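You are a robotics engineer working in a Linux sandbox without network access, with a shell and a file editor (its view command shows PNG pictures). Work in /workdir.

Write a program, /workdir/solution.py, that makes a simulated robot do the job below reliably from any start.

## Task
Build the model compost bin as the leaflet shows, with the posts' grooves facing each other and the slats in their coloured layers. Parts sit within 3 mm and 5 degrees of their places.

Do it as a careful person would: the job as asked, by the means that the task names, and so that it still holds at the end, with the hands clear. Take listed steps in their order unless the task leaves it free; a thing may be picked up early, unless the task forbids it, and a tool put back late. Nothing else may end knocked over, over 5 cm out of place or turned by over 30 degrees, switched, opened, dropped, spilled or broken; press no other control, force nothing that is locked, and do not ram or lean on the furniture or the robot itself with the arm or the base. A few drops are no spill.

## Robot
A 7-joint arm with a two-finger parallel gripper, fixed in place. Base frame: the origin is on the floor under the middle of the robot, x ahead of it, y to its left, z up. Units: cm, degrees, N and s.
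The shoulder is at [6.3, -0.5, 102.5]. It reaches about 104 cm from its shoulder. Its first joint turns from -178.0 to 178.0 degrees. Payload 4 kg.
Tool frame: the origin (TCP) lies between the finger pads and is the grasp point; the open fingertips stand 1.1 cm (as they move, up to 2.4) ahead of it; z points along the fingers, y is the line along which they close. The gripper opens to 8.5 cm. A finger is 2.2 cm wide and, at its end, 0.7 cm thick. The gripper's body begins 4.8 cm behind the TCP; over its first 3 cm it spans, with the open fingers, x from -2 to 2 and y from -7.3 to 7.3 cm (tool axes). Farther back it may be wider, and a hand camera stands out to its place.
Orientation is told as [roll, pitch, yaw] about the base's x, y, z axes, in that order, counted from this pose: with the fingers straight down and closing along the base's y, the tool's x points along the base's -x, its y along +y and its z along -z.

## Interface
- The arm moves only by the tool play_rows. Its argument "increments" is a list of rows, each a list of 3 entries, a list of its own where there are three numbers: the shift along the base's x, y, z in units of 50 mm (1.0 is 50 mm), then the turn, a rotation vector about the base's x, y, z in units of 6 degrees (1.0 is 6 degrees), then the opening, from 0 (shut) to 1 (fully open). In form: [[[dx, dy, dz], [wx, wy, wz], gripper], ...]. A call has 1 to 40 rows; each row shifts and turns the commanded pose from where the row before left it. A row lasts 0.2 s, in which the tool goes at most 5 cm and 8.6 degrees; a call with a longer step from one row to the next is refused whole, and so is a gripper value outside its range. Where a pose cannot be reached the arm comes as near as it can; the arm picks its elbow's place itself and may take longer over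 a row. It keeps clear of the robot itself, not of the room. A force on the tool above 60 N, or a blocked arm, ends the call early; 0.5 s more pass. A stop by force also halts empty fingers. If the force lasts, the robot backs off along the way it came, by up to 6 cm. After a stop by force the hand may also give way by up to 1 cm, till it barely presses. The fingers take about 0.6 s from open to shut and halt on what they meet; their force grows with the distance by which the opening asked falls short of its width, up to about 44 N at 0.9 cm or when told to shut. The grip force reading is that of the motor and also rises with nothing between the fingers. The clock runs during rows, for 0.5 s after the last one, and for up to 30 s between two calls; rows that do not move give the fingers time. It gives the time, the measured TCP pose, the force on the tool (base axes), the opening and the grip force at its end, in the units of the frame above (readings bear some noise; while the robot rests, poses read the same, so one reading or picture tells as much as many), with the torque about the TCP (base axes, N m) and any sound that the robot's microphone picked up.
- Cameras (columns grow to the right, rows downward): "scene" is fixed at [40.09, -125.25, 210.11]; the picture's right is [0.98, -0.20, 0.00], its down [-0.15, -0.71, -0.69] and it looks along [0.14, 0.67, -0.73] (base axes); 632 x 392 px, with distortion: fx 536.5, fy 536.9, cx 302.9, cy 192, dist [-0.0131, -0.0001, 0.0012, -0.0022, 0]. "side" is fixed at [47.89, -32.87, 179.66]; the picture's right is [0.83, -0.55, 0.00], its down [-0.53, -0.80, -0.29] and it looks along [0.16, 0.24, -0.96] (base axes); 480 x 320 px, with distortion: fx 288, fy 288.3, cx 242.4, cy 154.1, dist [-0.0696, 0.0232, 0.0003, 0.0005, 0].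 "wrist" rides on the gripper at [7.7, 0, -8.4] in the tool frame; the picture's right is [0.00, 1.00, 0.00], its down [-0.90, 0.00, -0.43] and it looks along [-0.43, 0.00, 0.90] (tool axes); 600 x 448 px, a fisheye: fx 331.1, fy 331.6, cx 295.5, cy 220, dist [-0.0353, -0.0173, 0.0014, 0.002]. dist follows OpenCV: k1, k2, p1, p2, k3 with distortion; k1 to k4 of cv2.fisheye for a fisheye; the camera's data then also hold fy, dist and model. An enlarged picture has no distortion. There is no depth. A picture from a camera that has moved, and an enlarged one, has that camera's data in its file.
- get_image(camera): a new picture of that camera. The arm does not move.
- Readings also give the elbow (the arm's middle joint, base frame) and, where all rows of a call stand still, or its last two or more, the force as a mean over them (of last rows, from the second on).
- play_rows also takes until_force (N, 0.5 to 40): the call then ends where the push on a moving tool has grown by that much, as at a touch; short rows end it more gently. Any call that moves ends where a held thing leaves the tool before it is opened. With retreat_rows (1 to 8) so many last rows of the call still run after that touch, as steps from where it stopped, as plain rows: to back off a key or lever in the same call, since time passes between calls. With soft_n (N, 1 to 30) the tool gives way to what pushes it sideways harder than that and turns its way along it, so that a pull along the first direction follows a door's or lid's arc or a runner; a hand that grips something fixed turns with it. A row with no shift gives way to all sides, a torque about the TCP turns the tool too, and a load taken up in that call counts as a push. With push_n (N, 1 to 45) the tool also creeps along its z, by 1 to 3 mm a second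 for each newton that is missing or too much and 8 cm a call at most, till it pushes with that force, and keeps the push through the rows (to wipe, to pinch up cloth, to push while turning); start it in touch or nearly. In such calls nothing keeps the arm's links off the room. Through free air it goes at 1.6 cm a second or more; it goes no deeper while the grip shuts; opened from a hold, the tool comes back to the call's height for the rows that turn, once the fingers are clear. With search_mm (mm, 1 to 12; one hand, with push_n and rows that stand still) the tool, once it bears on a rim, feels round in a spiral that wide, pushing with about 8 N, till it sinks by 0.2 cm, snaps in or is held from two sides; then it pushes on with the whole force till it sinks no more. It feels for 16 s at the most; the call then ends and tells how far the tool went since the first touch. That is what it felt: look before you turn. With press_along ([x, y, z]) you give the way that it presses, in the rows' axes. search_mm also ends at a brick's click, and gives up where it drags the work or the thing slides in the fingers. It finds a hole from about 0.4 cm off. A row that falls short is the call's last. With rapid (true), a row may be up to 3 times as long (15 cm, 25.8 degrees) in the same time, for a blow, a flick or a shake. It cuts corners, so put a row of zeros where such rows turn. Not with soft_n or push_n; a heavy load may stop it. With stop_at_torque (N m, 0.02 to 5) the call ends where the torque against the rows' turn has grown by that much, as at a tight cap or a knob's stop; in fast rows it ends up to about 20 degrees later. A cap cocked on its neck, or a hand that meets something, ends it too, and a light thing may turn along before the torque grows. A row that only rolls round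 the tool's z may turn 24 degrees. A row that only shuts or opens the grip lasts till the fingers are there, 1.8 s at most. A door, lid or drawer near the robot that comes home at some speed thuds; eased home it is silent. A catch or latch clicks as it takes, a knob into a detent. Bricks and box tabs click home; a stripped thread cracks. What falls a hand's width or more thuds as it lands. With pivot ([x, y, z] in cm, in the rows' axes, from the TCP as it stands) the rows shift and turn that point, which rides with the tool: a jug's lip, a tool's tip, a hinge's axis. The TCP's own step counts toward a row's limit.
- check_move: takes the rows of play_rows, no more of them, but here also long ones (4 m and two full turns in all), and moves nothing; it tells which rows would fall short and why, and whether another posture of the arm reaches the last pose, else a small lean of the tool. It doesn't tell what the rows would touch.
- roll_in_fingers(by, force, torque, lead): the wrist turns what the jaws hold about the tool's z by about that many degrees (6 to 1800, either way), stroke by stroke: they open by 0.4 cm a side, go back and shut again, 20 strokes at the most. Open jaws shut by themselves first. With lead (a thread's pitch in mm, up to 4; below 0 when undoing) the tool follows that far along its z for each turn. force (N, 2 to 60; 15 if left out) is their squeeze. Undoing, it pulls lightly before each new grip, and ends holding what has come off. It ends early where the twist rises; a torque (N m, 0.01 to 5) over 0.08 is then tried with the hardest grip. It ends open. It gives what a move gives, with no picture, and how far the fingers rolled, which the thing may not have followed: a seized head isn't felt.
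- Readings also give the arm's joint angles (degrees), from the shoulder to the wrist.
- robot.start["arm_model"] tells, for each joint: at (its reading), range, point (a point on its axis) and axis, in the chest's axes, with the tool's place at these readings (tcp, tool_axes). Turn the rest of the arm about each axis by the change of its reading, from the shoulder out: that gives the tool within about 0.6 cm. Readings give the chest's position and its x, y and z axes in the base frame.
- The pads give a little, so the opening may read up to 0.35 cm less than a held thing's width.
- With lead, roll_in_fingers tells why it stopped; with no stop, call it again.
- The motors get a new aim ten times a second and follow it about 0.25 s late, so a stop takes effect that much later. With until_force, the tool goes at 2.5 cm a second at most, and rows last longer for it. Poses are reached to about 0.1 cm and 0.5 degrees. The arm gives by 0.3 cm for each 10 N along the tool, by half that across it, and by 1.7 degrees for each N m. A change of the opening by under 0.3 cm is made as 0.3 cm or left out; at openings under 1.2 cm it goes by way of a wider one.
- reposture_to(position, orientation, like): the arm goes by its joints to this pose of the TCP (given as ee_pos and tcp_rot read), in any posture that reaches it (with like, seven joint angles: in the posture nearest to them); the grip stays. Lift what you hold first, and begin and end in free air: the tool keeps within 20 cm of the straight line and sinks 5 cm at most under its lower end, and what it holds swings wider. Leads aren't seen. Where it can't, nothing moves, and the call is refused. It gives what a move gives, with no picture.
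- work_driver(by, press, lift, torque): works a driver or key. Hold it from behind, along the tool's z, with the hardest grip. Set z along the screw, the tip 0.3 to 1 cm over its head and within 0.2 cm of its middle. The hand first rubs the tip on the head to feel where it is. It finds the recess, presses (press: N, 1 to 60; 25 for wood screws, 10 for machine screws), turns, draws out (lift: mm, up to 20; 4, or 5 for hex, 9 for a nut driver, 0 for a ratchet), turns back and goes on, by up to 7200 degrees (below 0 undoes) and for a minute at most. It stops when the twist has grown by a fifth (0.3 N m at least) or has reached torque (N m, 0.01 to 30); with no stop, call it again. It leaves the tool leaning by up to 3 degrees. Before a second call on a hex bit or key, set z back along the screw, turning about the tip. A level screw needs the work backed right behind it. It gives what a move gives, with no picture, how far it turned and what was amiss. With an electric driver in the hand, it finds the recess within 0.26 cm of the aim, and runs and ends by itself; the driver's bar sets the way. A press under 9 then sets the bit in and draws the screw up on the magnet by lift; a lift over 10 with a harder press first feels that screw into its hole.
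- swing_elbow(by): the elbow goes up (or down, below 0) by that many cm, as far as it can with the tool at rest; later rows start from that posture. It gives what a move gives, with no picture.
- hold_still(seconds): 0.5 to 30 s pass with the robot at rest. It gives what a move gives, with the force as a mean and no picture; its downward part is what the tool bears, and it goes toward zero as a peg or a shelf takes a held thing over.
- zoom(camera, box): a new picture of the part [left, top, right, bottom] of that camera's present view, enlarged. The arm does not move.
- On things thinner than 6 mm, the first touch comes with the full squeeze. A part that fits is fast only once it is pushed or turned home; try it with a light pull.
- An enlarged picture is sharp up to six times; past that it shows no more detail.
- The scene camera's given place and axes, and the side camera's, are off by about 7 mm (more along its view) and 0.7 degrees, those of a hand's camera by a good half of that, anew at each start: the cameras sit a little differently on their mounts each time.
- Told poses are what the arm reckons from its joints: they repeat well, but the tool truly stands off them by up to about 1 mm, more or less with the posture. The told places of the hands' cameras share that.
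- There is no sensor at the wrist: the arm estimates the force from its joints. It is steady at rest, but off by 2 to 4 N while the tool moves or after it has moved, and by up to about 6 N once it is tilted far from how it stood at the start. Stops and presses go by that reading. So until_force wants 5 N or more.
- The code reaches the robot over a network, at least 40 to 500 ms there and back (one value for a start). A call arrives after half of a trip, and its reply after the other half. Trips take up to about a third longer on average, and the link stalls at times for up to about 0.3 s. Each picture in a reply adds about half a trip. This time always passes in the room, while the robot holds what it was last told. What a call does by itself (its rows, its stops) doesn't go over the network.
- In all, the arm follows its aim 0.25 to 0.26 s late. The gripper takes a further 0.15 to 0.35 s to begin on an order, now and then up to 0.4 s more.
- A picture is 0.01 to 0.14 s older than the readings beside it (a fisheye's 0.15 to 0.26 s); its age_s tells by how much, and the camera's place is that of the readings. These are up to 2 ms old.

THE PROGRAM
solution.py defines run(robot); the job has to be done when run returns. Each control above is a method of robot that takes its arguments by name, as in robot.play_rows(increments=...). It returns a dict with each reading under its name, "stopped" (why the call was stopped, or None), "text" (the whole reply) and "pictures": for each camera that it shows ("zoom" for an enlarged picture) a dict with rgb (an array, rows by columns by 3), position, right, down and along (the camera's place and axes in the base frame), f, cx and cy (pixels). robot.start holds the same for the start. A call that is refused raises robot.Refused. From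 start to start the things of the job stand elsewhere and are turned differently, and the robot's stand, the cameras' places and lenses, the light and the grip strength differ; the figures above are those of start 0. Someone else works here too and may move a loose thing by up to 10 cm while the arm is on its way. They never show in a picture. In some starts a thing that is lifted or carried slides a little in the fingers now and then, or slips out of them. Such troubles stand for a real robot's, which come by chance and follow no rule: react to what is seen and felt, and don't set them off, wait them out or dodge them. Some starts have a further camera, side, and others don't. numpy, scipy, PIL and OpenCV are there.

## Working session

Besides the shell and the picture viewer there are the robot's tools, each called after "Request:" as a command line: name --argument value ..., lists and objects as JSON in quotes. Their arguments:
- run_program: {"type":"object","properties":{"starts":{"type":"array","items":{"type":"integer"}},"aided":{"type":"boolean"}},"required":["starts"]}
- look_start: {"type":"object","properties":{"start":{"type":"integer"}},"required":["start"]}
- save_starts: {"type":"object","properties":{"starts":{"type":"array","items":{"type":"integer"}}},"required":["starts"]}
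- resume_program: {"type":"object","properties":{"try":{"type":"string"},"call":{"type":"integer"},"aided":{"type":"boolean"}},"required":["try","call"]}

Start 0 reads:
time_s: 0.0
ee_pos: [42.41, 28.52, 99.88]
tcp_rot: [0.0, 0.0, 0.1]
force: [0.0, 0.0, 0.0]
wrist_torque: [0.0, 0.0, 0.0]
grip_width: 8.52
finger_force: 0.0
joint angles: [29.7, 23.9, -12.2, 85.6, 5.2, 71.0, 137.5]
elbow: [21.02, 7.9, 140.99]
chest position: [-0.01, 0.01, 102.48]
chest axes: [[1.0, 0.0004, 0.0], [-0.0004, 1.0, 0.0], [0.0, 0.0, 1.0]]
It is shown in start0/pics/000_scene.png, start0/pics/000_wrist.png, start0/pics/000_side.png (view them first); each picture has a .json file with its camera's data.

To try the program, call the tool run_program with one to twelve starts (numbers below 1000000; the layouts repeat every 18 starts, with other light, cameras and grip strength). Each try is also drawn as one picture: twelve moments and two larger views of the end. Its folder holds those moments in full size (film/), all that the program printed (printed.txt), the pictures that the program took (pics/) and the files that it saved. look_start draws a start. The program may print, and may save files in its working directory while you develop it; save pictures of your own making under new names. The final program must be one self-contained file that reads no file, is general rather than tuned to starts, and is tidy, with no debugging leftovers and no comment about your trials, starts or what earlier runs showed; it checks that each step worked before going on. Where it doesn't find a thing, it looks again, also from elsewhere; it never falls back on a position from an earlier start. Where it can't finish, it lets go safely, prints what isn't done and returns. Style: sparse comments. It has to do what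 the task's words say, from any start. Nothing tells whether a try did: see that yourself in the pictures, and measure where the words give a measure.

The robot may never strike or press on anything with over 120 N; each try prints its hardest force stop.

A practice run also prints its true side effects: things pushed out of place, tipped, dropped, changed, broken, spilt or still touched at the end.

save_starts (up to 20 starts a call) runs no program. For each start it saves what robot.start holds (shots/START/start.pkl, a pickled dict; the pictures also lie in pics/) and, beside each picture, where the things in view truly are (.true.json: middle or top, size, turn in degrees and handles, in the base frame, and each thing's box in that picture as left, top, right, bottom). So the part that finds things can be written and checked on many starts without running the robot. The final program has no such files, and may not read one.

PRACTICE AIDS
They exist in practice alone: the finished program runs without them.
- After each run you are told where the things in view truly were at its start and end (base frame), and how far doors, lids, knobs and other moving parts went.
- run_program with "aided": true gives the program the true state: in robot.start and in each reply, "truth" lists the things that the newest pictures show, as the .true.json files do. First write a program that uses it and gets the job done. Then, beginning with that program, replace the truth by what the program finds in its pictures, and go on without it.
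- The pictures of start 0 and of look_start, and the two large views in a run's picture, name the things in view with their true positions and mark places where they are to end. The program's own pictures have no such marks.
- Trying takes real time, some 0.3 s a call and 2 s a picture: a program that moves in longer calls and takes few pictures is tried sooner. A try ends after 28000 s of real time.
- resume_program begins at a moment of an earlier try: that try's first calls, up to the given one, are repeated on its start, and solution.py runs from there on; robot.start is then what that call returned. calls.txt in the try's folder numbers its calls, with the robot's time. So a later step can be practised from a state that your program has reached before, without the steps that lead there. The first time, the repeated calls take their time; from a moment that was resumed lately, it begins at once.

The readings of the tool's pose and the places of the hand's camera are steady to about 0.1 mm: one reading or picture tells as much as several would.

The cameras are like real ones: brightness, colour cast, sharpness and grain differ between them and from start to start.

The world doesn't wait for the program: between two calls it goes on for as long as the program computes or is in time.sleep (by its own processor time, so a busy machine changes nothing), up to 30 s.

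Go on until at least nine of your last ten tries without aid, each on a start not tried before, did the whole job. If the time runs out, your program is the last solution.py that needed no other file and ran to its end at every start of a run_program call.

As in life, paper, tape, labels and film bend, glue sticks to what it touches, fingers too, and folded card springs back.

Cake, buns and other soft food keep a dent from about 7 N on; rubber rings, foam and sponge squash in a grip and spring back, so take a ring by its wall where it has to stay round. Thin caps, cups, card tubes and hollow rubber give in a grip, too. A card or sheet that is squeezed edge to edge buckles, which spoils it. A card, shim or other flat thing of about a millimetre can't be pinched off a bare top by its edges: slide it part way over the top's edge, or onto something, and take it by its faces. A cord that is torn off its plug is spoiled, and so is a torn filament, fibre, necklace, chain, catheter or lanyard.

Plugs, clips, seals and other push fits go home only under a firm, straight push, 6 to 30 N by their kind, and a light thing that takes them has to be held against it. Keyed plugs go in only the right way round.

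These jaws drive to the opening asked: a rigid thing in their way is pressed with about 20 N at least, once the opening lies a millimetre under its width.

```bash
cd /workdir; ls -laR . | head -50; for f in start0/pics/*.json; do echo $f; cat $f; echo; done
```

```text
.:
total 16
drwxr-xr-x  4 agent agent 4096 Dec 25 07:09 .
drwxr-xr-x 22 root  root  4096 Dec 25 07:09 ..
drwxr-xr-x  2 agent agent 4096 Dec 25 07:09 pics
drwxr-xr-x  3 agent agent 4096 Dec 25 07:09 start0

./pics:
total 8
drwxr-xr-x 2 agent agent 4096 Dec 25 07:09 .
drwxr-xr-x 4 agent agent 4096 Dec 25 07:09 ..

./start0:
total 12
drwxr-xr-x 3 agent agent 4096 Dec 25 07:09 .
drwxr-xr-x 4 agent agent 4096 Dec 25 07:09 ..
drwxr-xr-x 2 agent agent 4096 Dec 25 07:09 pics

./start0/pics:
total 1016
drwxr-xr-x 2 agent agent   4096 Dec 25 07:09 .
drwxr-xr-x 3 agent agent   4096 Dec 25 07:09 ..
-rw-r--r-- 1 agent agent    277 Jan  1  1970 000_scene.json
-rw-r--r-- 1 agent agent 344089 Jan  1  1970 000_scene.png
-rw-r--r-- 1 agent agent    272 Jan  1  1970 000_side.json
-rw-r--r-- 1 agent agent 247849 Jan  1  1970 000_side.png
-rw-r--r-- 1 agent agent    269 Jan  1  1970 000_wrist.json
-rw-r--r-- 1 agent agent 418649 Jan  1  1970 000_wrist.png
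start0/pics/000_scene.json
{"position": [40.09, -125.25, 210.11], "right": [0.9792, -0.2031, 0.0], "down": [-0.1477, -0.712, -0.6864], "along": [0.1394, 0.6721, -0.7272], "f": 536.5, "cx": 302.9, "cy": 192.0, "fy": 536.9, "dist": [-0.0131, -0.0001, 0.0012, -0.0022, 0], "model": "radial", "age_s": 0.032}
start0/pics/000_side.json
{"position": [47.89, -32.87, 179.66], "right": [0.835, -0.5502, 0.0], "down": [-0.526, -0.7983, -0.2933], "along": [0.1614, 0.2449, -0.956], "f": 288.0, "cx": 242.4, "cy": 154.1, "fy": 288.3, "dist": [-0.0696, 0.0232, 0.0003, 0.0005, 0], "model": "radial", "age_s": 0.024}
start0/pics/000_wrist.json
{"position": [34.76, 28.54, 108.43], "right": [-0.0014, 1.0, 0.0021], "down": [0.9025, 0.0004, 0.4306], "along": [0.4306, 0.0025, -0.9025], "f": 331.1, "cx": 295.5, "cy": 220.0, "fy": 331.6, "dist": [-0.0353, -0.0173, 0.0014, 0.002], "model": "fisheye", "age_s": 0.188}
```

View /workdir/start0/pics/000_scene.png

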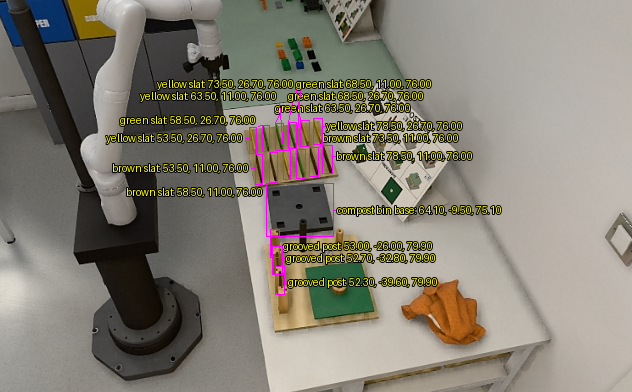

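View /workdir/start0/pics/000_wrist.png

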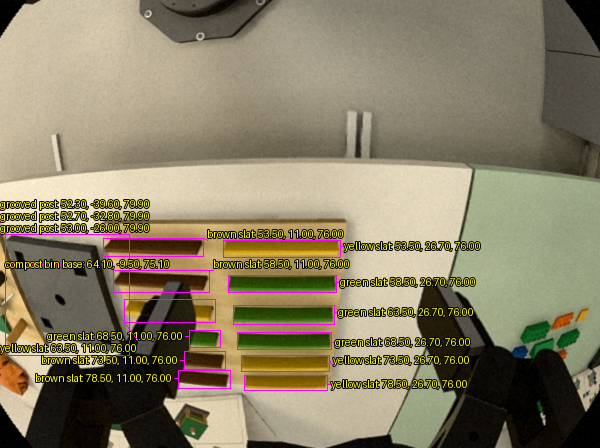

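View /workdir/start0/pics/000_side.png

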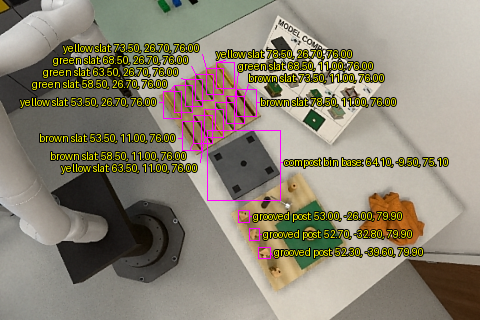

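Request:
save_starts --starts '[0,1,2,3,4,5,6,7,8,9,10,11,12,13,14,15,16,17]'

```text
shots/0: start.pkl, pics/000_scene.true.json, pics/000_wrist.true.json, pics/000_side.true.json
shots/1: start.pkl, pics/000_scene.true.json, pics/000_wrist.true.json, pics/000_side.true.json
shots/2: start.pkl, pics/000_scene.true.json, pics/000_wrist.true.json, pics/000_side.true.json
shots/3: start.pkl, pics/000_scene.true.json, pics/000_wrist.true.json, pics/000_side.true.json
shots/4: start.pkl, pics/000_scene.true.json, pics/000_wrist.true.json, pics/000_side.true.json
shots/5: start.pkl, pics/000_scene.true.json, pics/000_wrist.true.json, pics/000_side.true.json
shots/6: start.pkl, pics/000_scene.true.json, pics/000_wrist.true.json, pics/000_side.true.json
shots/7: start.pkl, pics/000_scene.true.json, pics/000_wrist.true.json, pics/000_side.true.json
shots/8: start.pkl, pics/000_scene.true.json, pics/000_wrist.true.json, pics/000_side.true.json
shots/9: start.pkl, pics/000_scene.true.json, pics/000_wrist.true.json, pics/000_side.true.json
shots/10: start.pkl, pics/000_scene.true.json, pics/000_wrist.true.json, pics/000_side.true.json
shots/11: start.pkl, pics/000_scene.true.json, pics/000_wrist.true.json, pics/000_side.true.json
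shots/12: start.pkl, pics/000_scene.true.json, pics/000_wrist.true.json, pics/000_side.true.json
shots/13: start.pkl, pics/000_scene.true.json, pics/000_wrist.true.json, pics/000_side.true.json
shots/14: start.pkl, pics/000_scene.true.json, pics/000_wrist.true.json, pics/000_side.true.json
shots/15: start.pkl, pics/000_scene.true.json, pics/000_wrist.true.json, pics/000_side.true.json
shots/16: start.pkl, pics/000_scene.true.json, pics/000_wrist.true.json, pics/000_side.true.json
shots/17: start.pkl, pics/000_scene.true.json, pics/000_wrist.true.json, pics/000_side.true.json
```

```bash
cd /workdir; nproc; free -g; python3 -c "import cv2, scipy, numpy; print(cv2.__version__, scipy.__version__, numpy.__version__)"; python3 --version; pip list 2>/dev/null | head -50
```

```text
2
               total        used        free      shared  buff/cache   available
Mem:               3           0           3           0           0           3
Swap:              0           0           0
4.12.0 1.16.1 2.3.5
Python 3.13.15
```

```bash
cd /workdir; ls shots/0 shots/0/pics; for f in shots/0/pics/*.true.json; do echo $f; cat $f; echo; done; python3 -c "
import pickle
s=pickle.load(open('shots/0/start.pkl','rb'))
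for k,v in s.items():
    if k=='pictures':
        for c,p in v.items():
            print(c,{a:(b if a!='rgb' else b.shape) for a,b in p.items()})
    else: print(k,repr(v))
"
```

```text
shots/0:
pics
start.pkl

shots/0/pics:
000_scene.json
000_scene.png
000_scene.true.json
000_side.json
000_side.png
000_side.true.json
000_wrist.json
000_wrist.png
000_wrist.true.json
shots/0/pics/000_scene.true.json
{"time_s": 0.0, "things": [{"name": "compost bin base", "centre": [64.1, -9.5, 75.1], "size": [20.0, 20.0, 2.2], "yaw": -94.0, "tilt": 0, "foot_top_z": [74.0, 76.2], "box": [266, 183, 333, 236]}, {"name": "brown slat", "centre": [73.5, 11.0, 76.0], "size": [12.7, 0.6, 3.2], "yaw": -90.0, "tilt": 0, "foot_top_z": [74.4, 77.6], "box": [309, 147, 318, 176]}, {"name": "brown slat", "centre": [78.5, 11.0, 76.0], "size": [12.7, 0.6, 3.2], "yaw": -90.0, "tilt": 0, "foot_top_z": [74.4, 77.6], "box": [322, 145, 332, 173]}, {"name": "brown slat", "centre": [53.5, 11.0, 76.0], "size": [12.7, 0.6, 3.2], "yaw": -90.0, "tilt": 0, "foot_top_z": [74.4, 77.6], "box": [255, 154, 262, 184]}, {"name": "brown slat", "centre": [58.5, 11.0, 76.0], "size": [12.7, 0.6, 3.2], "yaw": -90.0, "tilt": 0, "foot_top_z": [74.4, 77.6], "box": [269, 152, 277, 182]}, {"name": "green slat", "centre": [58.5, 26.7, 76.0], "size": [12.7, 0.6, 3.2], "yaw": -90.0, "tilt": 0, "foot_top_z": [74.4, 77.6], "box": [262, 125, 269, 151]}, {"name": "green slat", "centre": [63.5, 26.7, 76.0], "size": [12.7, 0.6, 3.2], "yaw": -90.0, "tilt": 0, "foot_top_z": [74.4, 77.6], "box": [275, 123, 283, 150]}, {"name": "green slat", "centre": [68.5, 26.7, 76.0], "size": [12.7, 0.6, 3.2], "yaw": -90.0, "tilt": 0, "foot_top_z": [74.4, 77.6], "box": [288, 122, 296, 148]}, {"name": "green slat", "centre": [68.5, 11.0, 76.0], "size": [12.7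, 0.6, 3.2], "yaw": -90.0, "tilt": 0, "foot_top_z": [74.4, 77.6], "box": [296, 149, 305, 178]}, {"name": "yellow slat", "centre": [53.5, 26.7, 76.0], "size": [12.7, 0.6, 3.2], "yaw": -90.0, "tilt": 0, "foot_top_z": [74.4, 77.6], "box": [249, 127, 256, 153]}, {"name": "yellow slat", "centre": [78.5, 26.7, 76.0], "size": [12.7, 0.6, 3.2], "yaw": -90.0, "tilt": 0, "foot_top_z": [74.4, 77.6], "box": [313, 118, 322, 144]}, {"name": "yellow slat", "centre": [63.5, 11.0, 76.0], "size": [12.7, 0.6, 3.2], "yaw": -90.0, "tilt": 0, "foot_top_z": [74.4, 77.6], "box": [283, 150, 290, 179]}, {"name": "yellow slat", "centre": [73.5, 26.7, 76.0], "size": [12.7, 0.6, 3.2], "yaw": -90.0, "tilt": 0, "foot_top_z": [74.4, 77.6], "box": [300, 120, 309, 146]}, {"name": "grooved post", "centre": [53.0, -26.0, 79.9], "size": [2.4, 2.4, 11.1], "yaw": -3.0, "tilt": 0, "foot_top_z": [74.4, 85.5], "box": [270, 229, 279, 257]}, {"name": "grooved post", "centre": [52.7, -32.8, 79.9], "size": [2.4, 2.4, 11.1], "yaw": -93.0, "tilt": 0, "foot_top_z": [74.4, 85.5], "box": [272, 246, 282, 274]}, {"name": "grooved post", "centre": [52.3, -39.6, 79.9], "size": [2.4, 2.4, 11.1], "yaw": 177.0, "tilt": 0, "foot_top_z": [74.4, 85.5], "box": [275, 266, 284, 294]}]}
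shots/0/pics/000_side.true.json
{"time_s": 0.0, "things": [{"name": "compost bin base", "centre": [64.1, -9.5, 75.1], "size": [20.0, 20.0, 2.2], "yaw": -94.0, "tilt": 0, "foot_top_z": [74.0, 76.2], "box": [207, 130, 280, 200]}, {"name": "brown slat", "centre": [73.5, 11.0, 76.0], "size": [12.7, 0.6, 3.2], "yaw": -90.0, "tilt": 0, "foot_top_z": [74.4, 77.6], "box": [226, 96, 244, 123]}, {"name": "brown slat", "centre": [78.5, 11.0, 76.0], "size": [12.7, 0.6, 3.2], "yaw": -90.0, "tilt": 0, "foot_top_z": [74.4, 77.6], "box": [236, 89, 256, 116]}, {"name": "brown slat", "centre": [53.5, 11.0, 76.0], "size": [12.7, 0.6, 3.2], "yaw": -90.0, "tilt": 0, "foot_top_z": [74.4, 77.6], "box": [182, 121, 201, 150]}, {"name": "brown slat", "centre": [58.5, 11.0, 76.0], "size": [12.7, 0.6, 3.2], "yaw": -90.0, "tilt": 0, "foot_top_z": [74.4, 77.6], "box": [193, 115, 212, 143]}, {"name": "green slat", "centre": [58.5, 26.7, 76.0], "size": [12.7, 0.6, 3.2], "yaw": -90.0, "tilt": 0, "foot_top_z": [74.4, 77.6], "box": [174, 85, 192, 112]}, {"name": "green slat", "centre": [63.5, 26.7, 76.0], "size": [12.7, 0.6, 3.2], "yaw": -90.0, "tilt": 0, "foot_top_z": [74.4, 77.6], "box": [185, 79, 202, 106]}, {"name": "green slat", "centre": [68.5, 26.7, 76.0], "size": [12.7, 0.6, 3.2], "yaw": -90.0, "tilt": 0, "foot_top_z": [74.4, 77.6], "box": [195, 74, 213, 100]}, {"name": "green slat", "centre": [68.5, 11.0, 76.0], "size": [12.7, 0.6, 3.2], "yaw": -90.0, "tilt": 0, "foot_top_z": [74.4, 77.6], "box": [215, 102, 234, 130]}, {"name": "yellow slat", "centre": [53.5, 26.7, 76.0], "size": [12.7, 0.6, 3.2], "yaw": -90.0, "tilt": 0, "foot_top_z": [74.4, 77.6], "box": [163, 91, 181, 118]}, {"name": "yellow slat", "centre": [78.5, 26.7, 76.0], "size": [12.7, 0.6, 3.2], "yaw": -90.0, "tilt": 0, "foot_top_z": [74.4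, 77.6], "box": [216, 62, 234, 88]}, {"name": "yellow slat", "centre": [63.5, 11.0, 76.0], "size": [12.7, 0.6, 3.2], "yaw": -90.0, "tilt": 0, "foot_top_z": [74.4, 77.6], "box": [204, 109, 223, 137]}, {"name": "yellow slat", "centre": [73.5, 26.7, 76.0], "size": [12.7, 0.6, 3.2], "yaw": -90.0, "tilt": 0, "foot_top_z": [74.4, 77.6], "box": [206, 68, 223, 94]}, {"name": "grooved post", "centre": [53.0, -26.0, 79.9], "size": [2.4, 2.4, 11.1], "yaw": -3.0, "tilt": 0, "foot_top_z": [74.4, 85.5], "box": [238, 210, 249, 222]}, {"name": "grooved post", "centre": [52.7, -32.8, 79.9], "size": [2.4, 2.4, 11.1], "yaw": -93.0, "tilt": 0, "foot_top_z": [74.4, 85.5], "box": [249, 228, 259, 240]}, {"name": "grooved post", "centre": [52.3, -39.6, 79.9], "size": [2.4, 2.4, 11.1], "yaw": 177.0, "tilt": 0, "foot_top_z": [74.4, 85.5], "box": [258, 247, 270, 258]}]}
shots/0/pics/000_wrist.true.json
{"time_s": 0.0, "things": [{"name": "compost bin base", "centre": [64.1, -9.5, 75.1], "size": [20.0, 20.0, 2.2], "yaw": -94.0, "tilt": 0, "foot_top_z": [74.0, 76.2], "box": [5, 234, 129, 355]}, {"name": "brown slat", "centre": [73.5, 11.0, 76.0], "size": [12.7, 0.6, 3.2], "yaw": -90.0, "tilt": 0, "foot_top_z": [74.4, 77.6], "box": [184, 351, 225, 369]}, {"name": "brown slat", "centre": [78.5, 11.0, 76.0], "size": [12.7, 0.6, 3.2], "yaw": -90.0, "tilt": 0, "foot_top_z": [74.4, 77.6], "box": [178, 370, 230, 388]}, {"name": "brown slat", "centre": [53.5, 11.0, 76.0], "size": [12.7, 0.6, 3.2], "yaw": -90.0, "tilt": 0, "foot_top_z": [74.4, 77.6], "box": [103, 238, 203, 256]}, {"name": "brown slat", "centre": [58.5, 11.0, 76.0], "size": [12.7, 0.6, 3.2], "yaw": -90.0, "tilt": 0, "foot_top_z": [74.4, 77.6], "box": [113, 270, 209, 292]}, {"name": "green slat", "centre": [58.5, 26.7, 76.0], "size": [12.7, 0.6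, 3.2], "yaw": -90.0, "tilt": 0, "foot_top_z": [74.4, 77.6], "box": [228, 275, 336, 292]}, {"name": "green slat", "centre": [63.5, 26.7, 76.0], "size": [12.7, 0.6, 3.2], "yaw": -90.0, "tilt": 0, "foot_top_z": [74.4, 77.6], "box": [233, 305, 334, 324]}, {"name": "green slat", "centre": [68.5, 26.7, 76.0], "size": [12.7, 0.6, 3.2], "yaw": -90.0, "tilt": 0, "foot_top_z": [74.4, 77.6], "box": [237, 332, 331, 349]}, {"name": "green slat", "centre": [68.5, 11.0, 76.0], "size": [12.7, 0.6, 3.2], "yaw": -90.0, "tilt": 0, "foot_top_z": [74.4, 77.6], "box": [189, 330, 220, 347]}, {"name": "yellow slat", "centre": [53.5, 26.7, 76.0], "size": [12.7, 0.6, 3.2], "yaw": -90.0, "tilt": 0, "foot_top_z": [74.4, 77.6], "box": [223, 240, 340, 257]}, {"name": "yellow slat", "centre": [78.5, 26.7, 76.0], "size": [12.7, 0.6, 3.2], "yaw": -90.0, "tilt": 0, "foot_top_z": [74.4, 77.6], "box": [244, 375, 327, 390]}, {"name": "yellow slat", "centre": [63.5, 11.0, 76.0], "size": [12.7, 0.6, 3.2], "yaw": -90.0, "tilt": 0, "foot_top_z": [74.4, 77.6], "box": [124, 299, 215, 322]}, {"name": "yellow slat", "centre": [73.5, 26.7, 76.0], "size": [12.7, 0.6, 3.2], "yaw": -90.0, "tilt": 0, "foot_top_z": [74.4, 77.6], "box": [241, 355, 329, 371]}, {"name": "grooved post", "centre": [53.0, -26.0, 79.9], "size": [2.4, 2.4, 11.1], "yaw": -3.0, "tilt": 0, "foot_top_z": [74.4, 85.5], "box": [-50, 226, -4, 280]}, {"name": "grooved post", "centre": [52.7, -32.8, 79.9], "size": [2.4, 2.4, 11.1], "yaw": -93.0, "tilt": 0, "foot_top_z": [74.4, 85.5], "box": [-55, 224, -21, 275]}, {"name": "grooved post", "centre": [52.3, -39.6, 79.9], "size": [2.4, 2.4, 11.1], "yaw": 177.0, "tilt": 0, "foot_top_z": [74.4, 85.5], "box": [-55, 224, -37, 249]}]}
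stopped None
text 'time_s: 0.0\nee_pos: [42.41, 28.52, 99.88]\ntcp_rot: [0.0, 0.0, 0.1]\nforce: [0.0, 0.0, 0.0]\nwrist_torque: [0.0, 0.0, 0.0]\ngrip_width: 8.52\nfinger_force: 0.0\njoint angles: [29.7, 23.9, -12.2, 85.6, 5.2, 71.0, 137.5]\nelbow: [21.02, 7.9, 140.99]\nchest position: [-0.01, 0.01, 102.48]\nchest axes: [[1.0, 0.0004, 0.0], [-0.0004, 1.0, 0.0], [0.0, 0.0, 1.0]]'
time_s 0.0
ee_pos [42.41, 28.52, 99.88]
tcp_rot [0.0, 0.0, 0.1]
force [0.0, 0.0, 0.0]
wrist_torque [0.0, 0.0, 0.0]
grip_width 8.52
finger_force 0.0
joint angles [29.7, 23.9, -12.2, 85.6, 5.2, 71.0, 137.5]
elbow [21.02, 7.9, 140.99]
chest position [-0.01, 0.01, 102.48]
chest axes [[1.0, 0.0004, 0.0], [-0.0004, 1.0, 0.0], [0.0, 0.0, 1.0]]
scene {'position': array([  40.09, -125.25,  210.11]), 'right': array([ 0.9792, -0.2031,  0.    ]), 'down': array([-0.1477, -0.712 , -0.6864]), 'along': array([ 0.1394,  0.6721, -0.7272]), 'f': 536.5, 'cx': 302.9, 'cy': 192.0, 'fy': 536.9, 'dist': array([-0.0131, -0.0001,  0.0012, -0.0022,  0.    ]), 'model': 'radial', 'age_s': 0.032, 'rgb': (392, 632, 3)}
wrist {'position': array([ 34.76,  28.54, 108.43]), 'right': array([-0.0014,  1.    ,  0.0021]), 'down': array([9.025e-01, 4.000e-04, 4.306e-01]), 'along': array([ 0.4306,  0.0025, -0.9025]), 'f': 331.1, 'cx': 295.5, 'cy': 220.0, 'fy': 331.6, 'dist': array([-0.0353, -0.0173,  0.0014,  0.002 ]), 'model': 'fisheye', 'age_s': 0.188, 'rgb': (448, 600, 3)}
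side {'position': array([ 47.89, -32.87, 179.66]), 'right': array([ 0.835 , -0.5502,  0.    ]), 'down': array([-0.526 , -0.7983, -0.2933]), 'along': array([ 0.1614,  0.2449, -0.956 ]), 'f': 288.0, 'cx': 242.4, 'cy': 154.1, 'fy': 288.3, 'dist': array([-0.0696,  0.0232,  0.0003,  0.0005,  0.    ]), 'model': 'radial', 'age_s': 0.024, 'rgb': (320, 480, 3)}
arm_model {'at': [29.68, 23.91, -12.21, 85.64, 5.19, 71.01, 137.47], 'range': [[-175.0, 175.0], [-126.0, 126.0], [-175.0, 175.0], [2.0, 145.0], [-175.0, 175.0], [-117.0, 117.0], [-175.0, 175.0]], 'point': [[6.0, 0.0, -12.84], [6.27, -0.47, 0.0], [13.99, 3.2, 19.23], [20.98, 7.9, 38.52], [35.08, 21.71, 31.79], [42.45, 28.5, 28.35], [42.43, 28.52, 11.6]], 'axis': [[0.0, 0.0, 1.0], [-0.4952, 0.8688, 0.0], [-0.3521, -0.2007, -0.9142], [-0.6519, 0.7535, 0.0857], [-0.6965, -0.6396, 0.3254], [-0.6764, 0.7366, 0.0001], [0.0001, -0.0001, 1.0]], 'slides': [False, False, False, False, False, False, False], 'tcp': [42.43, 28.52, -2.6], 'tool_axes': [[-1.0, -0.0005, 0.0001], [-0.0005, 1.0, 0.0001], [-0.0001, 0.0001, -1.0]]}
```

```bash
cd /workdir; mkdir -p view; cat > montage.py <<'E'
import pickle, numpy as np, cv2, sys
for cam in ['scene','side','wrist']:
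  for part in range(3):
    ims=[]
    for i in range(part*6,part*6+6):
        s=pickle.load(open(f'shots/{i}/start.pkl','rb'))
        p=s['pictures'].get(cam)
        im=np.zeros((448,640,3),np.uint8)
        if p is not None:
            r=p['rgb']; 
            sc=min(448/r.shape[0],640/r.shape[1])
            r=cv2.resize(r,None,fx=sc,fy=sc,interpolation=cv2.INTER_CUBIC)
            im[:r.shape[0],:r.shape[1]]=r[:448,:640]
        cv2.putText(im,str(i),(5,25),0,0.9,(255,0,0),2)
        ims.append(im)
    M=np.vstack([np.hstack(ims[:3]),np.hstack(ims[3:])])
    cv2.imwrite(f'view/m_{cam}_{part}.png',M[:,:,::-1])
E
python3 montage.py; python3 - <<'E'
import pickle,json,glob
for i in range(18):
    s=pickle.load(open(f'/workdir/shots/{i}/start.pkl','rb'))
    print(i,s['ee_pos'],s['tcp_rot'],s['chest position'],[(c,p['rgb'].shape,p['position'].round(0).tolist(),p['f']) for c,p in s['pictures'].items()])
    th={}
    for f in glob.glob(f'/workdir/shots/{i}/pics/*.true.json'):
        for t in json.load(open(f))['things']:
            th[(t['name'],tuple(t['centre']))]=t
    for k in sorted(th):
        t=th[k]
        if 'slat' not in t['name']: print('    ',t['name'],t['centre'],t['size'],t['yaw'],t['foot_top_z'])
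    print('    ',[(th[k]['name'][0],th[k]['centre'][:2],th[k]['yaw']) for k in sorted(th) if 'slat' in k[0]][:12], set(tuple(th[k]['size']) for k in th if 'slat' in k[0]))
E
```

```text
0 [42.41, 28.52, 99.88] [0.0, 0.0, 0.1] [-0.01, 0.01, 102.48] [('scene', (392, 632, 3), [40.0, -125.0, 210.0], 536.5), ('wrist', (448, 600, 3), [35.0, 29.0, 108.0], 331.1), ('side', (320, 480, 3), [48.0, -33.0, 180.0], 288.0)]
     compost bin base [64.1, -9.5, 75.1] [20.0, 20.0, 2.2] -94.0 [74.0, 76.2]
     grooved post [52.3, -39.6, 79.9] [2.4, 2.4, 11.1] 177.0 [74.4, 85.5]
     grooved post [52.7, -32.8, 79.9] [2.4, 2.4, 11.1] -93.0 [74.4, 85.5]
     grooved post [53.0, -26.0, 79.9] [2.4, 2.4, 11.1] -3.0 [74.4, 85.5]
     [('b', [53.5, 11.0], -90.0), ('b', [58.5, 11.0], -90.0), ('b', [73.5, 11.0], -90.0), ('b', [78.5, 11.0], -90.0), ('g', [58.5, 26.7], -90.0), ('g', [63.5, 26.7], -90.0), ('g', [68.5, 11.0], -90.0), ('g', [68.5, 26.7], -90.0), ('y', [53.5, 26.7], -90.0), ('y', [63.5, 11.0], -90.0), ('y', [73.5, 26.7], -90.0), ('y', [78.5, 26.7], -90.0)] {(12.7, 0.6, 3.2)}
1 [35.56, 22.7, 99.12] [0.0, 0.0, 0.0] [0.0, 0.01, 102.48] [('scene', (392, 632, 3), [23.0, -69.0, 158.0], 410.6), ('wrist', (448, 600, 3), [28.0, 23.0, 108.0], 331.1), ('side', (320, 480, 3), [47.0, -6.0, 185.0], 360.0)]
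     compost bin base [63.2, -10.7, 75.1] [20.0, 20.0, 2.2] -90.0 [74.0, 76.2]
     grooved post [47.3, -39.9, 79.9] [2.4, 2.4, 11.1] 174.0 [74.4, 85.5]
     grooved post [48.1, -33.2, 79.9] [2.4, 2.4, 11.1] -96.0 [74.4, 85.5]
     grooved post [48.8, -26.4, 79.9] [2.4, 2.4, 11.1] -6.0 [74.4, 85.5]
     [('b', [48.5, 11.0], -90.0), ('b', [53.5, 11.0], -90.0), ('b', [68.5, 11.0], -90.0), ('b', [73.5, 11.0], -90.0), ('g', [53.5, 26.7], -90.0), ('g', [58.5, 26.7], -90.0), ('g', [63.5, 11.0], -90.0), ('g', [63.5, 26.7], -90.0), ('y', [48.5, 26.7], -90.0), ('y', [58.5, 11.0], -90.0), ('y', [68.5, 26.7], -90.0), ('y', [73.5, 26.7], -90.0)] {(12.7, 0.6, 3.2)}
2 [46.61, 15.7, 108.16] [0.0, 0.0, 0.1] [-0.01, -0.01, 102.49] [('scene', (392, 632, 3), [27.0, -75.0, 152.0], 420.0), ('wrist', (448, 600, 3), [39.0, 16.0, 117.0], 331.1), ('side', (320, 480, 3), [20.0, -44.0, 212.0], 410.4)]
     compost bin base [58.7, -4.3, 75.1] [20.0, 20.0, 2.2] -89.0 [74.0, 76.2]
     grooved post [45.7, -36.3, 79.9] [2.4, 2.4, 11.1] 180.0 [74.4, 85.5]
     grooved post [45.7, -29.5, 79.9] [2.4, 2.4, 11.1] -90.0 [74.4, 85.5]
     grooved post [45.7, -22.7, 79.9] [2.4, 2.4, 11.1] 0.0 [74.4, 85.5]
     [('b', [48.5, 16.0], -90.0), ('b', [53.5, 16.0], -90.0), ('b', [68.5, 16.0], -90.0), ('b', [73.5, 16.0], -90.0), ('g', [53.5, 31.7], -90.0), ('g', [58.5, 31.7], -90.0), ('g', [63.5, 16.0], -90.0), ('g', [63.5, 31.7], -90.0), ('y', [48.5, 31.7], -90.0), ('y', [58.5, 16.0], -90.0), ('y', [68.5, 31.7], -90.0), ('y', [73.5, 31.7], -90.0)] {(12.7, 0.6, 3.2)}
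3 [54.18, 4.11, 99.67] [0.0, 0.0, 0.1] [0.03, 0.0, 102.48] [('scene', (392, 632, 3), [-20.0, -76.0, 165.0], 536.5), ('wrist', (448, 600, 3), [47.0, 4.0, 108.0], 331.1), ('side', (320, 480, 3), [66.0, 13.0, 218.0], 392.0)]
     compost bin base [56.6, -9.6, 75.1] [20.0, 20.0, 2.2] 90.0 [74.0, 76.2]
     grooved post [47.5, -40.8, 79.9] [2.4, 2.4, 11.1] 176.0 [74.4, 85.5]
     grooved post [48.0, -34.0, 79.9] [2.4, 2.4, 11.1] -94.0 [74.4, 85.5]
     grooved post [48.4, -27.2, 79.9] [2.4, 2.4, 11.1] -4.0 [74.4, 85.5]
     [('b', [48.5, 11.0], -90.0), ('b', [53.5, 11.0], -90.0), ('b', [68.5, 11.0], -90.0), ('b', [73.5, 11.0], -90.0), ('g', [53.5, 26.7], -90.0), ('g', [58.5, 26.7], -90.0), ('g', [63.5, 11.0], -90.0), ('g', [63.5, 26.7], -90.0), ('y', [48.5, 26.7], -90.0), ('y', [58.5, 11.0], -90.0), ('y', [68.5, 26.7], -90.0), ('y', [73.5, 26.7], -90.0)] {(12.7, 0.6, 3.2)}
4 [42.63, 17.32, 107.59] [0.0, 0.0, 0.1] [-0.01, -0.02, 102.48] [('scene', (392, 632, 3), [-8.0, -74.0, 146.0], 534.1), ('wrist', (448, 600, 3), [35.0, 17.0, 116.0], 331.1), ('side', (320, 480, 3), [52.0, -26.0, 189.0], 275.0)]
     compost bin base [53.7, -14.7, 75.1] [20.0, 20.0, 2.2] -93.0 [74.0, 76.2]
     grooved post [41.4, -45.5, 79.9] [2.4, 2.4, 11.1] 178.0 [74.4, 85.5]
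     grooved post [41.6, -38.7, 79.9] [2.4, 2.4, 11.1] -92.0 [74.4, 85.5]
     grooved post [41.9, -31.9, 79.9] [2.4, 2.4, 11.1] -2.0 [74.4, 85.5]
     [('b', [43.5, 6.0], -90.0), ('b', [48.5, 6.0], -90.0), ('b', [63.5, 6.0], -90.0), ('b', [68.5, 6.0], -90.0), ('g', [48.5, 21.7], -90.0), ('g', [53.5, 21.7], -90.0), ('g', [58.5, 6.0], -90.0), ('g', [58.5, 21.7], -90.0), ('y', [43.5, 21.7], -90.0), ('y', [53.5, 6.0], -90.0), ('y', [63.5, 21.7], -90.0), ('y', [68.5, 21.7], -90.0)] {(12.7, 0.6, 3.2)}
5 [29.29, 35.5, 104.68] [0.0, -0.1, 0.0] [0.0, 0.0, 102.48] [('scene', (392, 632, 3), [-12.0, -97.0, 157.0], 536.5), ('wrist', (448, 600, 3), [22.0, 36.0, 113.0], 331.1), ('side', (320, 480, 3), [25.0, 3.0, 184.0], 382.5)]
     compost bin base [57.1, 0.0, 75.1] [20.0, 20.0, 2.2] -89.0 [74.0, 76.2]
     grooved post [41.1, -29.9, 79.9] [2.4, 2.4, 11.1] 177.0 [74.4, 85.5]
     grooved post [41.5, -23.1, 79.9] [2.4, 2.4, 11.1] -93.0 [74.4, 85.5]
     grooved post [41.9, -16.3, 79.9] [2.4, 2.4, 11.1] -3.0 [74.4, 85.5]
     [('b', [43.5, 21.0], -90.0), ('b', [48.5, 21.0], -90.0), ('b', [63.5, 21.0], -90.0), ('b', [68.5, 21.0], -90.0), ('g', [48.5, 36.7], -90.0), ('g', [53.5, 36.7], -90.0), ('g', [58.5, 21.0], -90.0), ('g', [58.5, 36.7], -90.0), ('y', [43.5, 36.7], -90.0), ('y', [53.5, 21.0], -90.0), ('y', [63.5, 36.7], -90.0), ('y', [68.5, 36.7], -90.0)] {(12.7, 0.6, 3.2)}
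6 [32.42, -27.32, 98.55] [0.0, 0.0, 0.0] [0.0, -0.0, 102.48] [('scene', (392, 632, 3), [25.0, 43.0, 165.0], 430.4), ('wrist', (448, 600, 3), [25.0, -27.0, 107.0], 331.1), ('side', (320, 480, 3), [24.0, 7.0, 215.0], 410.4)]
     compost bin base [49.1, -5.3, 75.1] [20.0, 20.0, 2.2] -175.0 [74.0, 76.2]
     grooved post [44.2, -22.0, 79.9] [2.4, 2.4, 11.1] 1.0 [74.4, 85.5]
     grooved post [44.3, -28.8, 79.9] [2.4, 2.4, 11.1] -89.0 [74.4, 85.5]
     grooved post [44.4, -35.6, 79.9] [2.4, 2.4, 11.1] -179.0 [74.4, 85.5]
     [('b', [43.5, 16.0], -90.0), ('b', [48.5, 16.0], -90.0), ('b', [63.5, 16.0], -90.0), ('b', [68.5, 16.0], -90.0), ('g', [48.5, 31.7], -90.0), ('g', [53.5, 31.7], -90.0), ('g', [58.5, 16.0], -90.0), ('g', [58.5, 31.7], -90.0), ('y', [43.5, 31.7], -90.0), ('y', [53.5, 16.0], -90.0), ('y', [63.5, 31.7], -90.0), ('y', [68.5, 31.7], -90.0)] {(12.7, 0.6, 3.2)}
7 [35.86, 28.79, 103.79] [0.0, 0.0, 0.0] [-0.01, 0.02, 102.49] [('scene', (392, 632, 3), [8.0, -147.0, 182.0], 536.5), ('wrist', (448, 600, 3), [28.0, 29.0, 112.0], 331.1), ('side', (320, 480, 3), [22.0, -15.0, 182.0], 403.8)]
     compost bin base [52.3, -9.0, 75.1] [20.0, 20.0, 2.2] -175.0 [74.0, 76.2]
     grooved post [36.8, -39.3, 79.9] [2.4, 2.4, 11.1] 172.0 [74.4, 85.5]
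     grooved post [37.7, -32.6, 79.9] [2.4, 2.4, 11.1] -98.0 [74.4, 85.5]
     grooved post [38.7, -25.9, 79.9] [2.4, 2.4, 11.1] -8.0 [74.4, 85.5]
     [('b', [38.5, 11.0], -90.0), ('b', [43.5, 11.0], -90.0), ('b', [58.5, 11.0], -90.0), ('b', [63.5, 11.0], -90.0), ('g', [43.5, 26.7], -90.0), ('g', [48.5, 26.7], -90.0), ('g', [53.5, 11.0], -90.0), ('g', [53.5, 26.7], -90.0), ('y', [38.5, 26.7], -90.0), ('y', [48.5, 11.0], -90.0), ('y', [58.5, 26.7], -90.0), ('y', [63.5, 26.7], -90.0)] {(12.7, 0.6, 3.2)}
8 [42.05, 18.54, 106.41] [0.0, 0.0, 0.1] [-0.0, 0.01, 102.48] [('scene', (392, 632, 3), [8.0, -41.0, 161.0], 436.1), ('wrist', (448, 600, 3), [34.0, 19.0, 115.0], 331.1), ('side', (320, 480, 3), [43.0, 33.0, 177.0], 292.2)]
     compost bin base [51.7, 0.2, 75.1] [20.0, 20.0, 2.2] 9.0 [74.0, 76.2]
     grooved post [42.4, -30.6, 79.9] [2.4, 2.4, 11.1] 178.0 [74.4, 85.5]
     grooved post [42.7, -23.8, 79.9] [2.4, 2.4, 11.1] -92.0 [74.4, 85.5]
     grooved post [42.9, -17.0, 79.9] [2.4, 2.4, 11.1] -2.0 [74.4, 85.5]
     [('b', [42.9, 20.8], -90.0), ('b', [47.9, 20.7], -90.0), ('b', [62.9, 20.6], -90.0), ('b', [67.9, 20.6], -90.0), ('g', [48.0, 36.4], -90.0), ('g', [53.0, 36.4], -90.0), ('g', [57.9, 20.6], -90.0), ('g', [58.0, 36.3], -90.0), ('y', [43.0, 36.5], -90.0), ('y', [52.9, 20.7], -90.0), ('y', [63.0, 36.3], -90.0), ('y', [68.0, 36.3], -90.0)] {(12.7, 0.6, 3.2)}
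9 [44.82, 10.36, 104.3] [0.1, -0.1, 0.0] [0.0, -0.0, 102.48] [('scene', (392, 632, 3), [9.0, -67.0, 157.0], 463.7), ('wrist', (448, 600, 3), [37.0, 10.0, 113.0], 331.1), ('side', (320, 480, 3), [78.0, 9.0, 182.0], 375.2)]
     compost bin base [55.2, -9.7, 75.1] [20.0, 20.0, 2.2] -97.0 [74.0, 76.2]
     grooved post [42.6, -40.2, 79.9] [2.4, 2.4, 11.1] 178.0 [74.4, 85.5]
     grooved post [42.8, -33.4, 79.9] [2.4, 2.4, 11.1] -92.0 [74.4, 85.5]
     grooved post [43.0, -26.6, 79.9] [2.4, 2.4, 11.1] -2.0 [74.4, 85.5]
     [('b', [43.5, 11.0], -90.0), ('b', [48.5, 11.0], -90.0), ('b', [63.5, 11.0], -90.0), ('b', [68.5, 11.0], -90.0), ('g', [48.5, 26.7], -90.0), ('g', [53.5, 26.7], -90.0), ('g', [58.5, 11.0], -90.0), ('g', [58.5, 26.7], -90.0), ('y', [43.5, 26.7], -90.0), ('y', [53.5, 11.0], -90.0), ('y', [63.5, 26.7], -90.0), ('y', [68.5, 26.7], -90.0)] {(12.7, 0.6, 3.2)}
10 [41.34, 20.22, 108.25] [0.1, 0.0, 0.1] [-0.02, 0.0, 102.49] [('scene', (392, 632, 3), [60.0, -96.0, 137.0], 412.9), ('wrist', (448, 600, 3), [34.0, 20.0, 117.0], 331.1), ('side', (320, 480, 3), [41.0, -17.0, 184.0], 361.9)]
     compost bin base [57.2, -15.8, 75.1] [20.0, 20.0, 2.2] -92.0 [74.0, 76.2]
     grooved post [43.9, -46.5, 79.9] [2.4, 2.4, 11.1] 178.0 [74.4, 85.5]
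     grooved post [44.1, -39.7, 79.9] [2.4, 2.4, 11.1] -92.0 [74.4, 85.5]
     grooved post [44.3, -32.9, 79.9] [2.4, 2.4, 11.1] -2.0 [74.4, 85.5]
     [('b', [42.3, 5.8], -92.0), ('b', [47.3, 5.6], -92.0), ('b', [62.3, 5.2], -92.0), ('b', [67.3, 5.0], -92.0), ('g', [47.7, 21.3], -92.0), ('g', [52.7, 21.2], -92.0), ('g', [57.3, 5.3], -92.0), ('g', [57.7, 21.0], -92.0), ('y', [42.7, 21.5], -92.0), ('y', [52.3, 5.5], -92.0), ('y', [62.7, 20.9], -92.0), ('y', [67.7, 20.7], -92.0)] {(12.7, 0.6, 3.2)}
11 [48.39, -10.17, 104.62] [0.0, 0.0, 0.1] [0.01, -0.01, 102.49] [('scene', (392, 632, 3), [13.0, 81.0, 230.0], 536.5), ('wrist', (448, 600, 3), [41.0, -10.0, 113.0], 331.1), ('side', (320, 480, 3), [57.0, -14.0, 187.0], 250.0)]
     compost bin base [60.8, -4.2, 75.1] [20.0, 20.0, 2.2] -90.0 [74.0, 76.2]
     grooved post [48.2, -23.4, 79.9] [2.4, 2.4, 11.1] 3.0 [74.4, 85.5]
     grooved post [48.5, -30.2, 79.9] [2.4, 2.4, 11.1] -87.0 [74.4, 85.5]
     grooved post [48.8, -37.0, 79.9] [2.4, 2.4, 11.1] -177.0 [74.4, 85.5]
     [('b', [47.9, 15.9], -92.0), ('b', [52.9, 15.7], -92.0), ('b', [67.9, 15.3], -92.0), ('b', [72.9, 15.1], -92.0), ('g', [53.4, 31.4], -92.0), ('g', [58.4, 31.3], -92.0), ('g', [62.9, 15.4], -92.0), ('g', [63.4, 31.1], -92.0), ('y', [48.4, 31.6], -92.0), ('y', [57.9, 15.6], -92.0), ('y', [68.4, 31.0], -92.0), ('y', [73.4, 30.8], -92.0)] {(12.7, 0.6, 3.2)}
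12 [48.89, 7.12, 101.67] [0.1, -0.1, 0.0] [0.01, -0.01, 102.47] [('scene', (392, 632, 3), [54.0, -87.0, 152.0], 374.0), ('wrist', (448, 600, 3), [41.0, 7.0, 110.0], 331.1), ('side', (320, 480, 3), [38.0, -35.0, 181.0], 322.3)]
     compost bin base [63.1, -16.5, 75.1] [20.0, 20.0, 2.2] -87.0 [74.0, 76.2]
     grooved post [48.3, -46.5, 79.9] [2.4, 2.4, 11.1] 179.0 [74.4, 85.5]
     grooved post [48.4, -39.7, 79.9] [2.4, 2.4, 11.1] -91.0 [74.4, 85.5]
     grooved post [48.5, -32.9, 79.9] [2.4, 2.4, 11.1] -1.0 [74.4, 85.5]
     [('b', [48.3, 6.2], -93.0), ('b', [53.3, 6.0], -93.0), ('b', [68.3, 5.2], -93.0), ('b', [73.3, 5.0], -93.0), ('g', [54.1, 21.6], -93.0), ('g', [59.1, 21.4], -93.0), ('g', [63.3, 5.5], -93.0), ('g', [64.1, 21.1], -93.0), ('y', [49.1, 21.9], -93.0), ('y', [58.3, 5.7], -93.0), ('y', [69.0, 20.9], -93.0), ('y', [74.0, 20.6], -93.0)] {(12.7, 0.6, 3.2)}
13 [39.85, -22.89, 109.22] [0.1, 0.1, -0.1] [-0.01, -0.01, 102.46] [('scene', (392, 632, 3), [-16.0, 38.0, 137.0], 536.5), ('wrist', (448, 600, 3), [32.0, -23.0, 118.0], 331.1), ('side', (320, 480, 3), [38.0, -32.0, 180.0], 290.5)]
     compost bin base [55.1, -4.0, 75.1] [20.0, 20.0, 2.2] -90.0 [74.0, 76.2]
     grooved post [43.3, -36.0, 79.9] [2.4, 2.4, 11.1] 177.0 [74.4, 85.5]
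     grooved post [43.6, -29.2, 79.9] [2.4, 2.4, 11.1] -93.0 [74.4, 85.5]
     grooved post [44.0, -22.4, 79.9] [2.4, 2.4, 11.1] -3.0 [74.4, 85.5]
     [('b', [43.5, 16.0], -90.0), ('b', [48.5, 16.0], -90.0), ('b', [63.5, 16.0], -90.0), ('b', [68.5, 16.0], -90.0), ('g', [48.5, 31.7], -90.0), ('g', [53.5, 31.7], -90.0), ('g', [58.5, 16.0], -90.0), ('g', [58.5, 31.7], -90.0), ('y', [43.5, 31.7], -90.0), ('y', [53.5, 16.0], -90.0), ('y', [63.5, 31.7], -90.0), ('y', [68.5, 31.7], -90.0)] {(12.7, 0.6, 3.2)}
14 [45.81, -4.09, 105.95] [0.1, -0.1, -0.1] [-0.0, -0.01, 102.47] [('scene', (392, 632, 3), [59.0, -76.0, 164.0], 367.8), ('wrist', (448, 600, 3), [38.0, -4.0, 114.0], 331.1), ('side', (320, 480, 3), [39.0, -1.0, 178.0], 356.9)]
     compost bin base [65.0, -20.6, 75.1] [20.0, 20.0, 2.2] -86.0 [74.0, 76.2]
     grooved post [52.6, -50.4, 79.9] [2.4, 2.4, 11.1] 180.0 [74.4, 85.5]
     grooved post [52.6, -43.6, 79.9] [2.4, 2.4, 11.1] -90.0 [74.4, 85.5]
     grooved post [52.7, -36.8, 79.9] [2.4, 2.4, 11.1] 0.0 [74.4, 85.5]
     [('b', [53.5, 1.0], -90.0), ('b', [58.5, 1.0], -90.0), ('b', [73.5, 1.0], -90.0), ('b', [78.5, 1.0], -90.0), ('g', [58.5, 16.7], -90.0), ('g', [63.5, 16.7], -90.0), ('g', [68.5, 1.0], -90.0), ('g', [68.5, 16.7], -90.0), ('y', [53.5, 16.7], -90.0), ('y', [63.5, 1.0], -90.0), ('y', [73.5, 16.7], -90.0), ('y', [78.5, 16.7], -90.0)] {(12.7, 0.6, 3.2)}
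15 [45.97, -0.74, 107.36] [0.0, 0.0, 0.0] [0.01, -0.01, 102.48] [('scene', (392, 632, 3), [21.0, 56.0, 146.0], 518.8), ('wrist', (448, 600, 3), [38.0, -1.0, 116.0], 331.1), ('side', (320, 480, 3), [59.0, -7.0, 189.0], 295.4)]
     compost bin base [54.4, -14.2, 75.1] [20.0, 20.0, 2.2] -90.0 [74.0, 76.2]
     grooved post [43.0, -46.7, 79.9] [2.4, 2.4, 11.1] 179.0 [74.4, 85.5]
     grooved post [43.2, -39.9, 79.9] [2.4, 2.4, 11.1] -91.0 [74.4, 85.5]
     grooved post [43.3, -33.1, 79.9] [2.4, 2.4, 11.1] -1.0 [74.4, 85.5]
     [('b', [43.5, 5.9], -90.0), ('b', [48.5, 5.9], -90.0), ('b', [63.5, 5.9], -90.0), ('b', [68.5, 5.9], -90.0), ('g', [48.5, 21.6], -90.0), ('g', [53.5, 21.6], -90.0), ('g', [58.5, 5.9], -90.0), ('g', [58.5, 21.6], -90.0), ('y', [43.5, 21.6], -90.0), ('y', [53.5, 5.9], -90.0), ('y', [63.5, 21.6], -90.0), ('y', [68.5, 21.6], -90.0)] {(12.7, 0.6, 3.2)}
16 [47.59, -4.85, 103.53] [0.1, 0.1, 0.0] [0.01, -0.0, 102.49] [('scene', (392, 632, 3), [30.0, -79.0, 167.0], 399.4), ('wrist', (448, 600, 3), [40.0, -5.0, 112.0], 331.1), ('side', (320, 480, 3), [80.0, -41.0, 183.0], 292.0)]
     compost bin base [54.5, -19.9, 75.1] [20.0, 20.0, 2.2] -98.0 [74.0, 76.2]
     grooved post [43.3, -37.7, 79.9] [2.4, 2.4, 11.1] 2.0 [74.4, 85.5]
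     grooved post [43.5, -44.5, 79.9] [2.4, 2.4, 11.1] -88.0 [74.4, 85.5]
     grooved post [43.7, -51.3, 79.9] [2.4, 2.4, 11.1] -178.0 [74.4, 85.5]
     [('b', [43.5, 1.0], -90.0), ('b', [48.5, 1.0], -90.0), ('b', [63.5, 1.0], -90.0), ('b', [68.5, 1.0], -90.0), ('g', [48.5, 16.7], -90.0), ('g', [53.5, 16.7], -90.0), ('g', [58.5, 1.0], -90.0), ('g', [58.5, 16.7], -90.0), ('y', [43.5, 16.7], -90.0), ('y', [53.5, 1.0], -90.0), ('y', [63.5, 16.7], -90.0), ('y', [68.5, 16.7], -90.0)] {(12.7, 0.6, 3.2)}
17 [50.71, 19.44, 99.45] [0.0, 0.0, 0.1] [-0.01, 0.0, 102.48] [('scene', (392, 632, 3), [-1.0, -86.0, 176.0], 536.5), ('wrist', (448, 600, 3), [43.0, 19.0, 108.0], 331.1), ('side', (320, 480, 3), [63.0, 0.0, 189.0], 269.1)]
     compost bin base [64.0, -4.0, 75.1] [20.0, 20.0, 2.2] -94.0 [74.0, 76.2]
     grooved post [54.0, -35.9, 79.9] [2.4, 2.4, 11.1] 178.0 [74.4, 85.5]
     grooved post [54.2, -29.1, 79.9] [2.4, 2.4, 11.1] -92.0 [74.4, 85.5]
     grooved post [54.5, -22.3, 79.9] [2.4, 2.4, 11.1] -2.0 [74.4, 85.5]
     [('b', [53.5, 16.0], -90.0), ('b', [58.5, 16.0], -90.0), ('b', [73.5, 16.0], -90.0), ('b', [78.5, 16.0], -90.0), ('g', [58.5, 31.7], -90.0), ('g', [63.5, 31.7], -90.0), ('g', [68.5, 16.0], -90.0), ('g', [68.5, 31.7], -90.0), ('y', [53.5, 31.7], -90.0), ('y', [63.5, 16.0], -90.0), ('y', [73.5, 31.7], -90.0), ('y', [78.5, 31.7], -90.0)] {(12.7, 0.6, 3.2)}
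```

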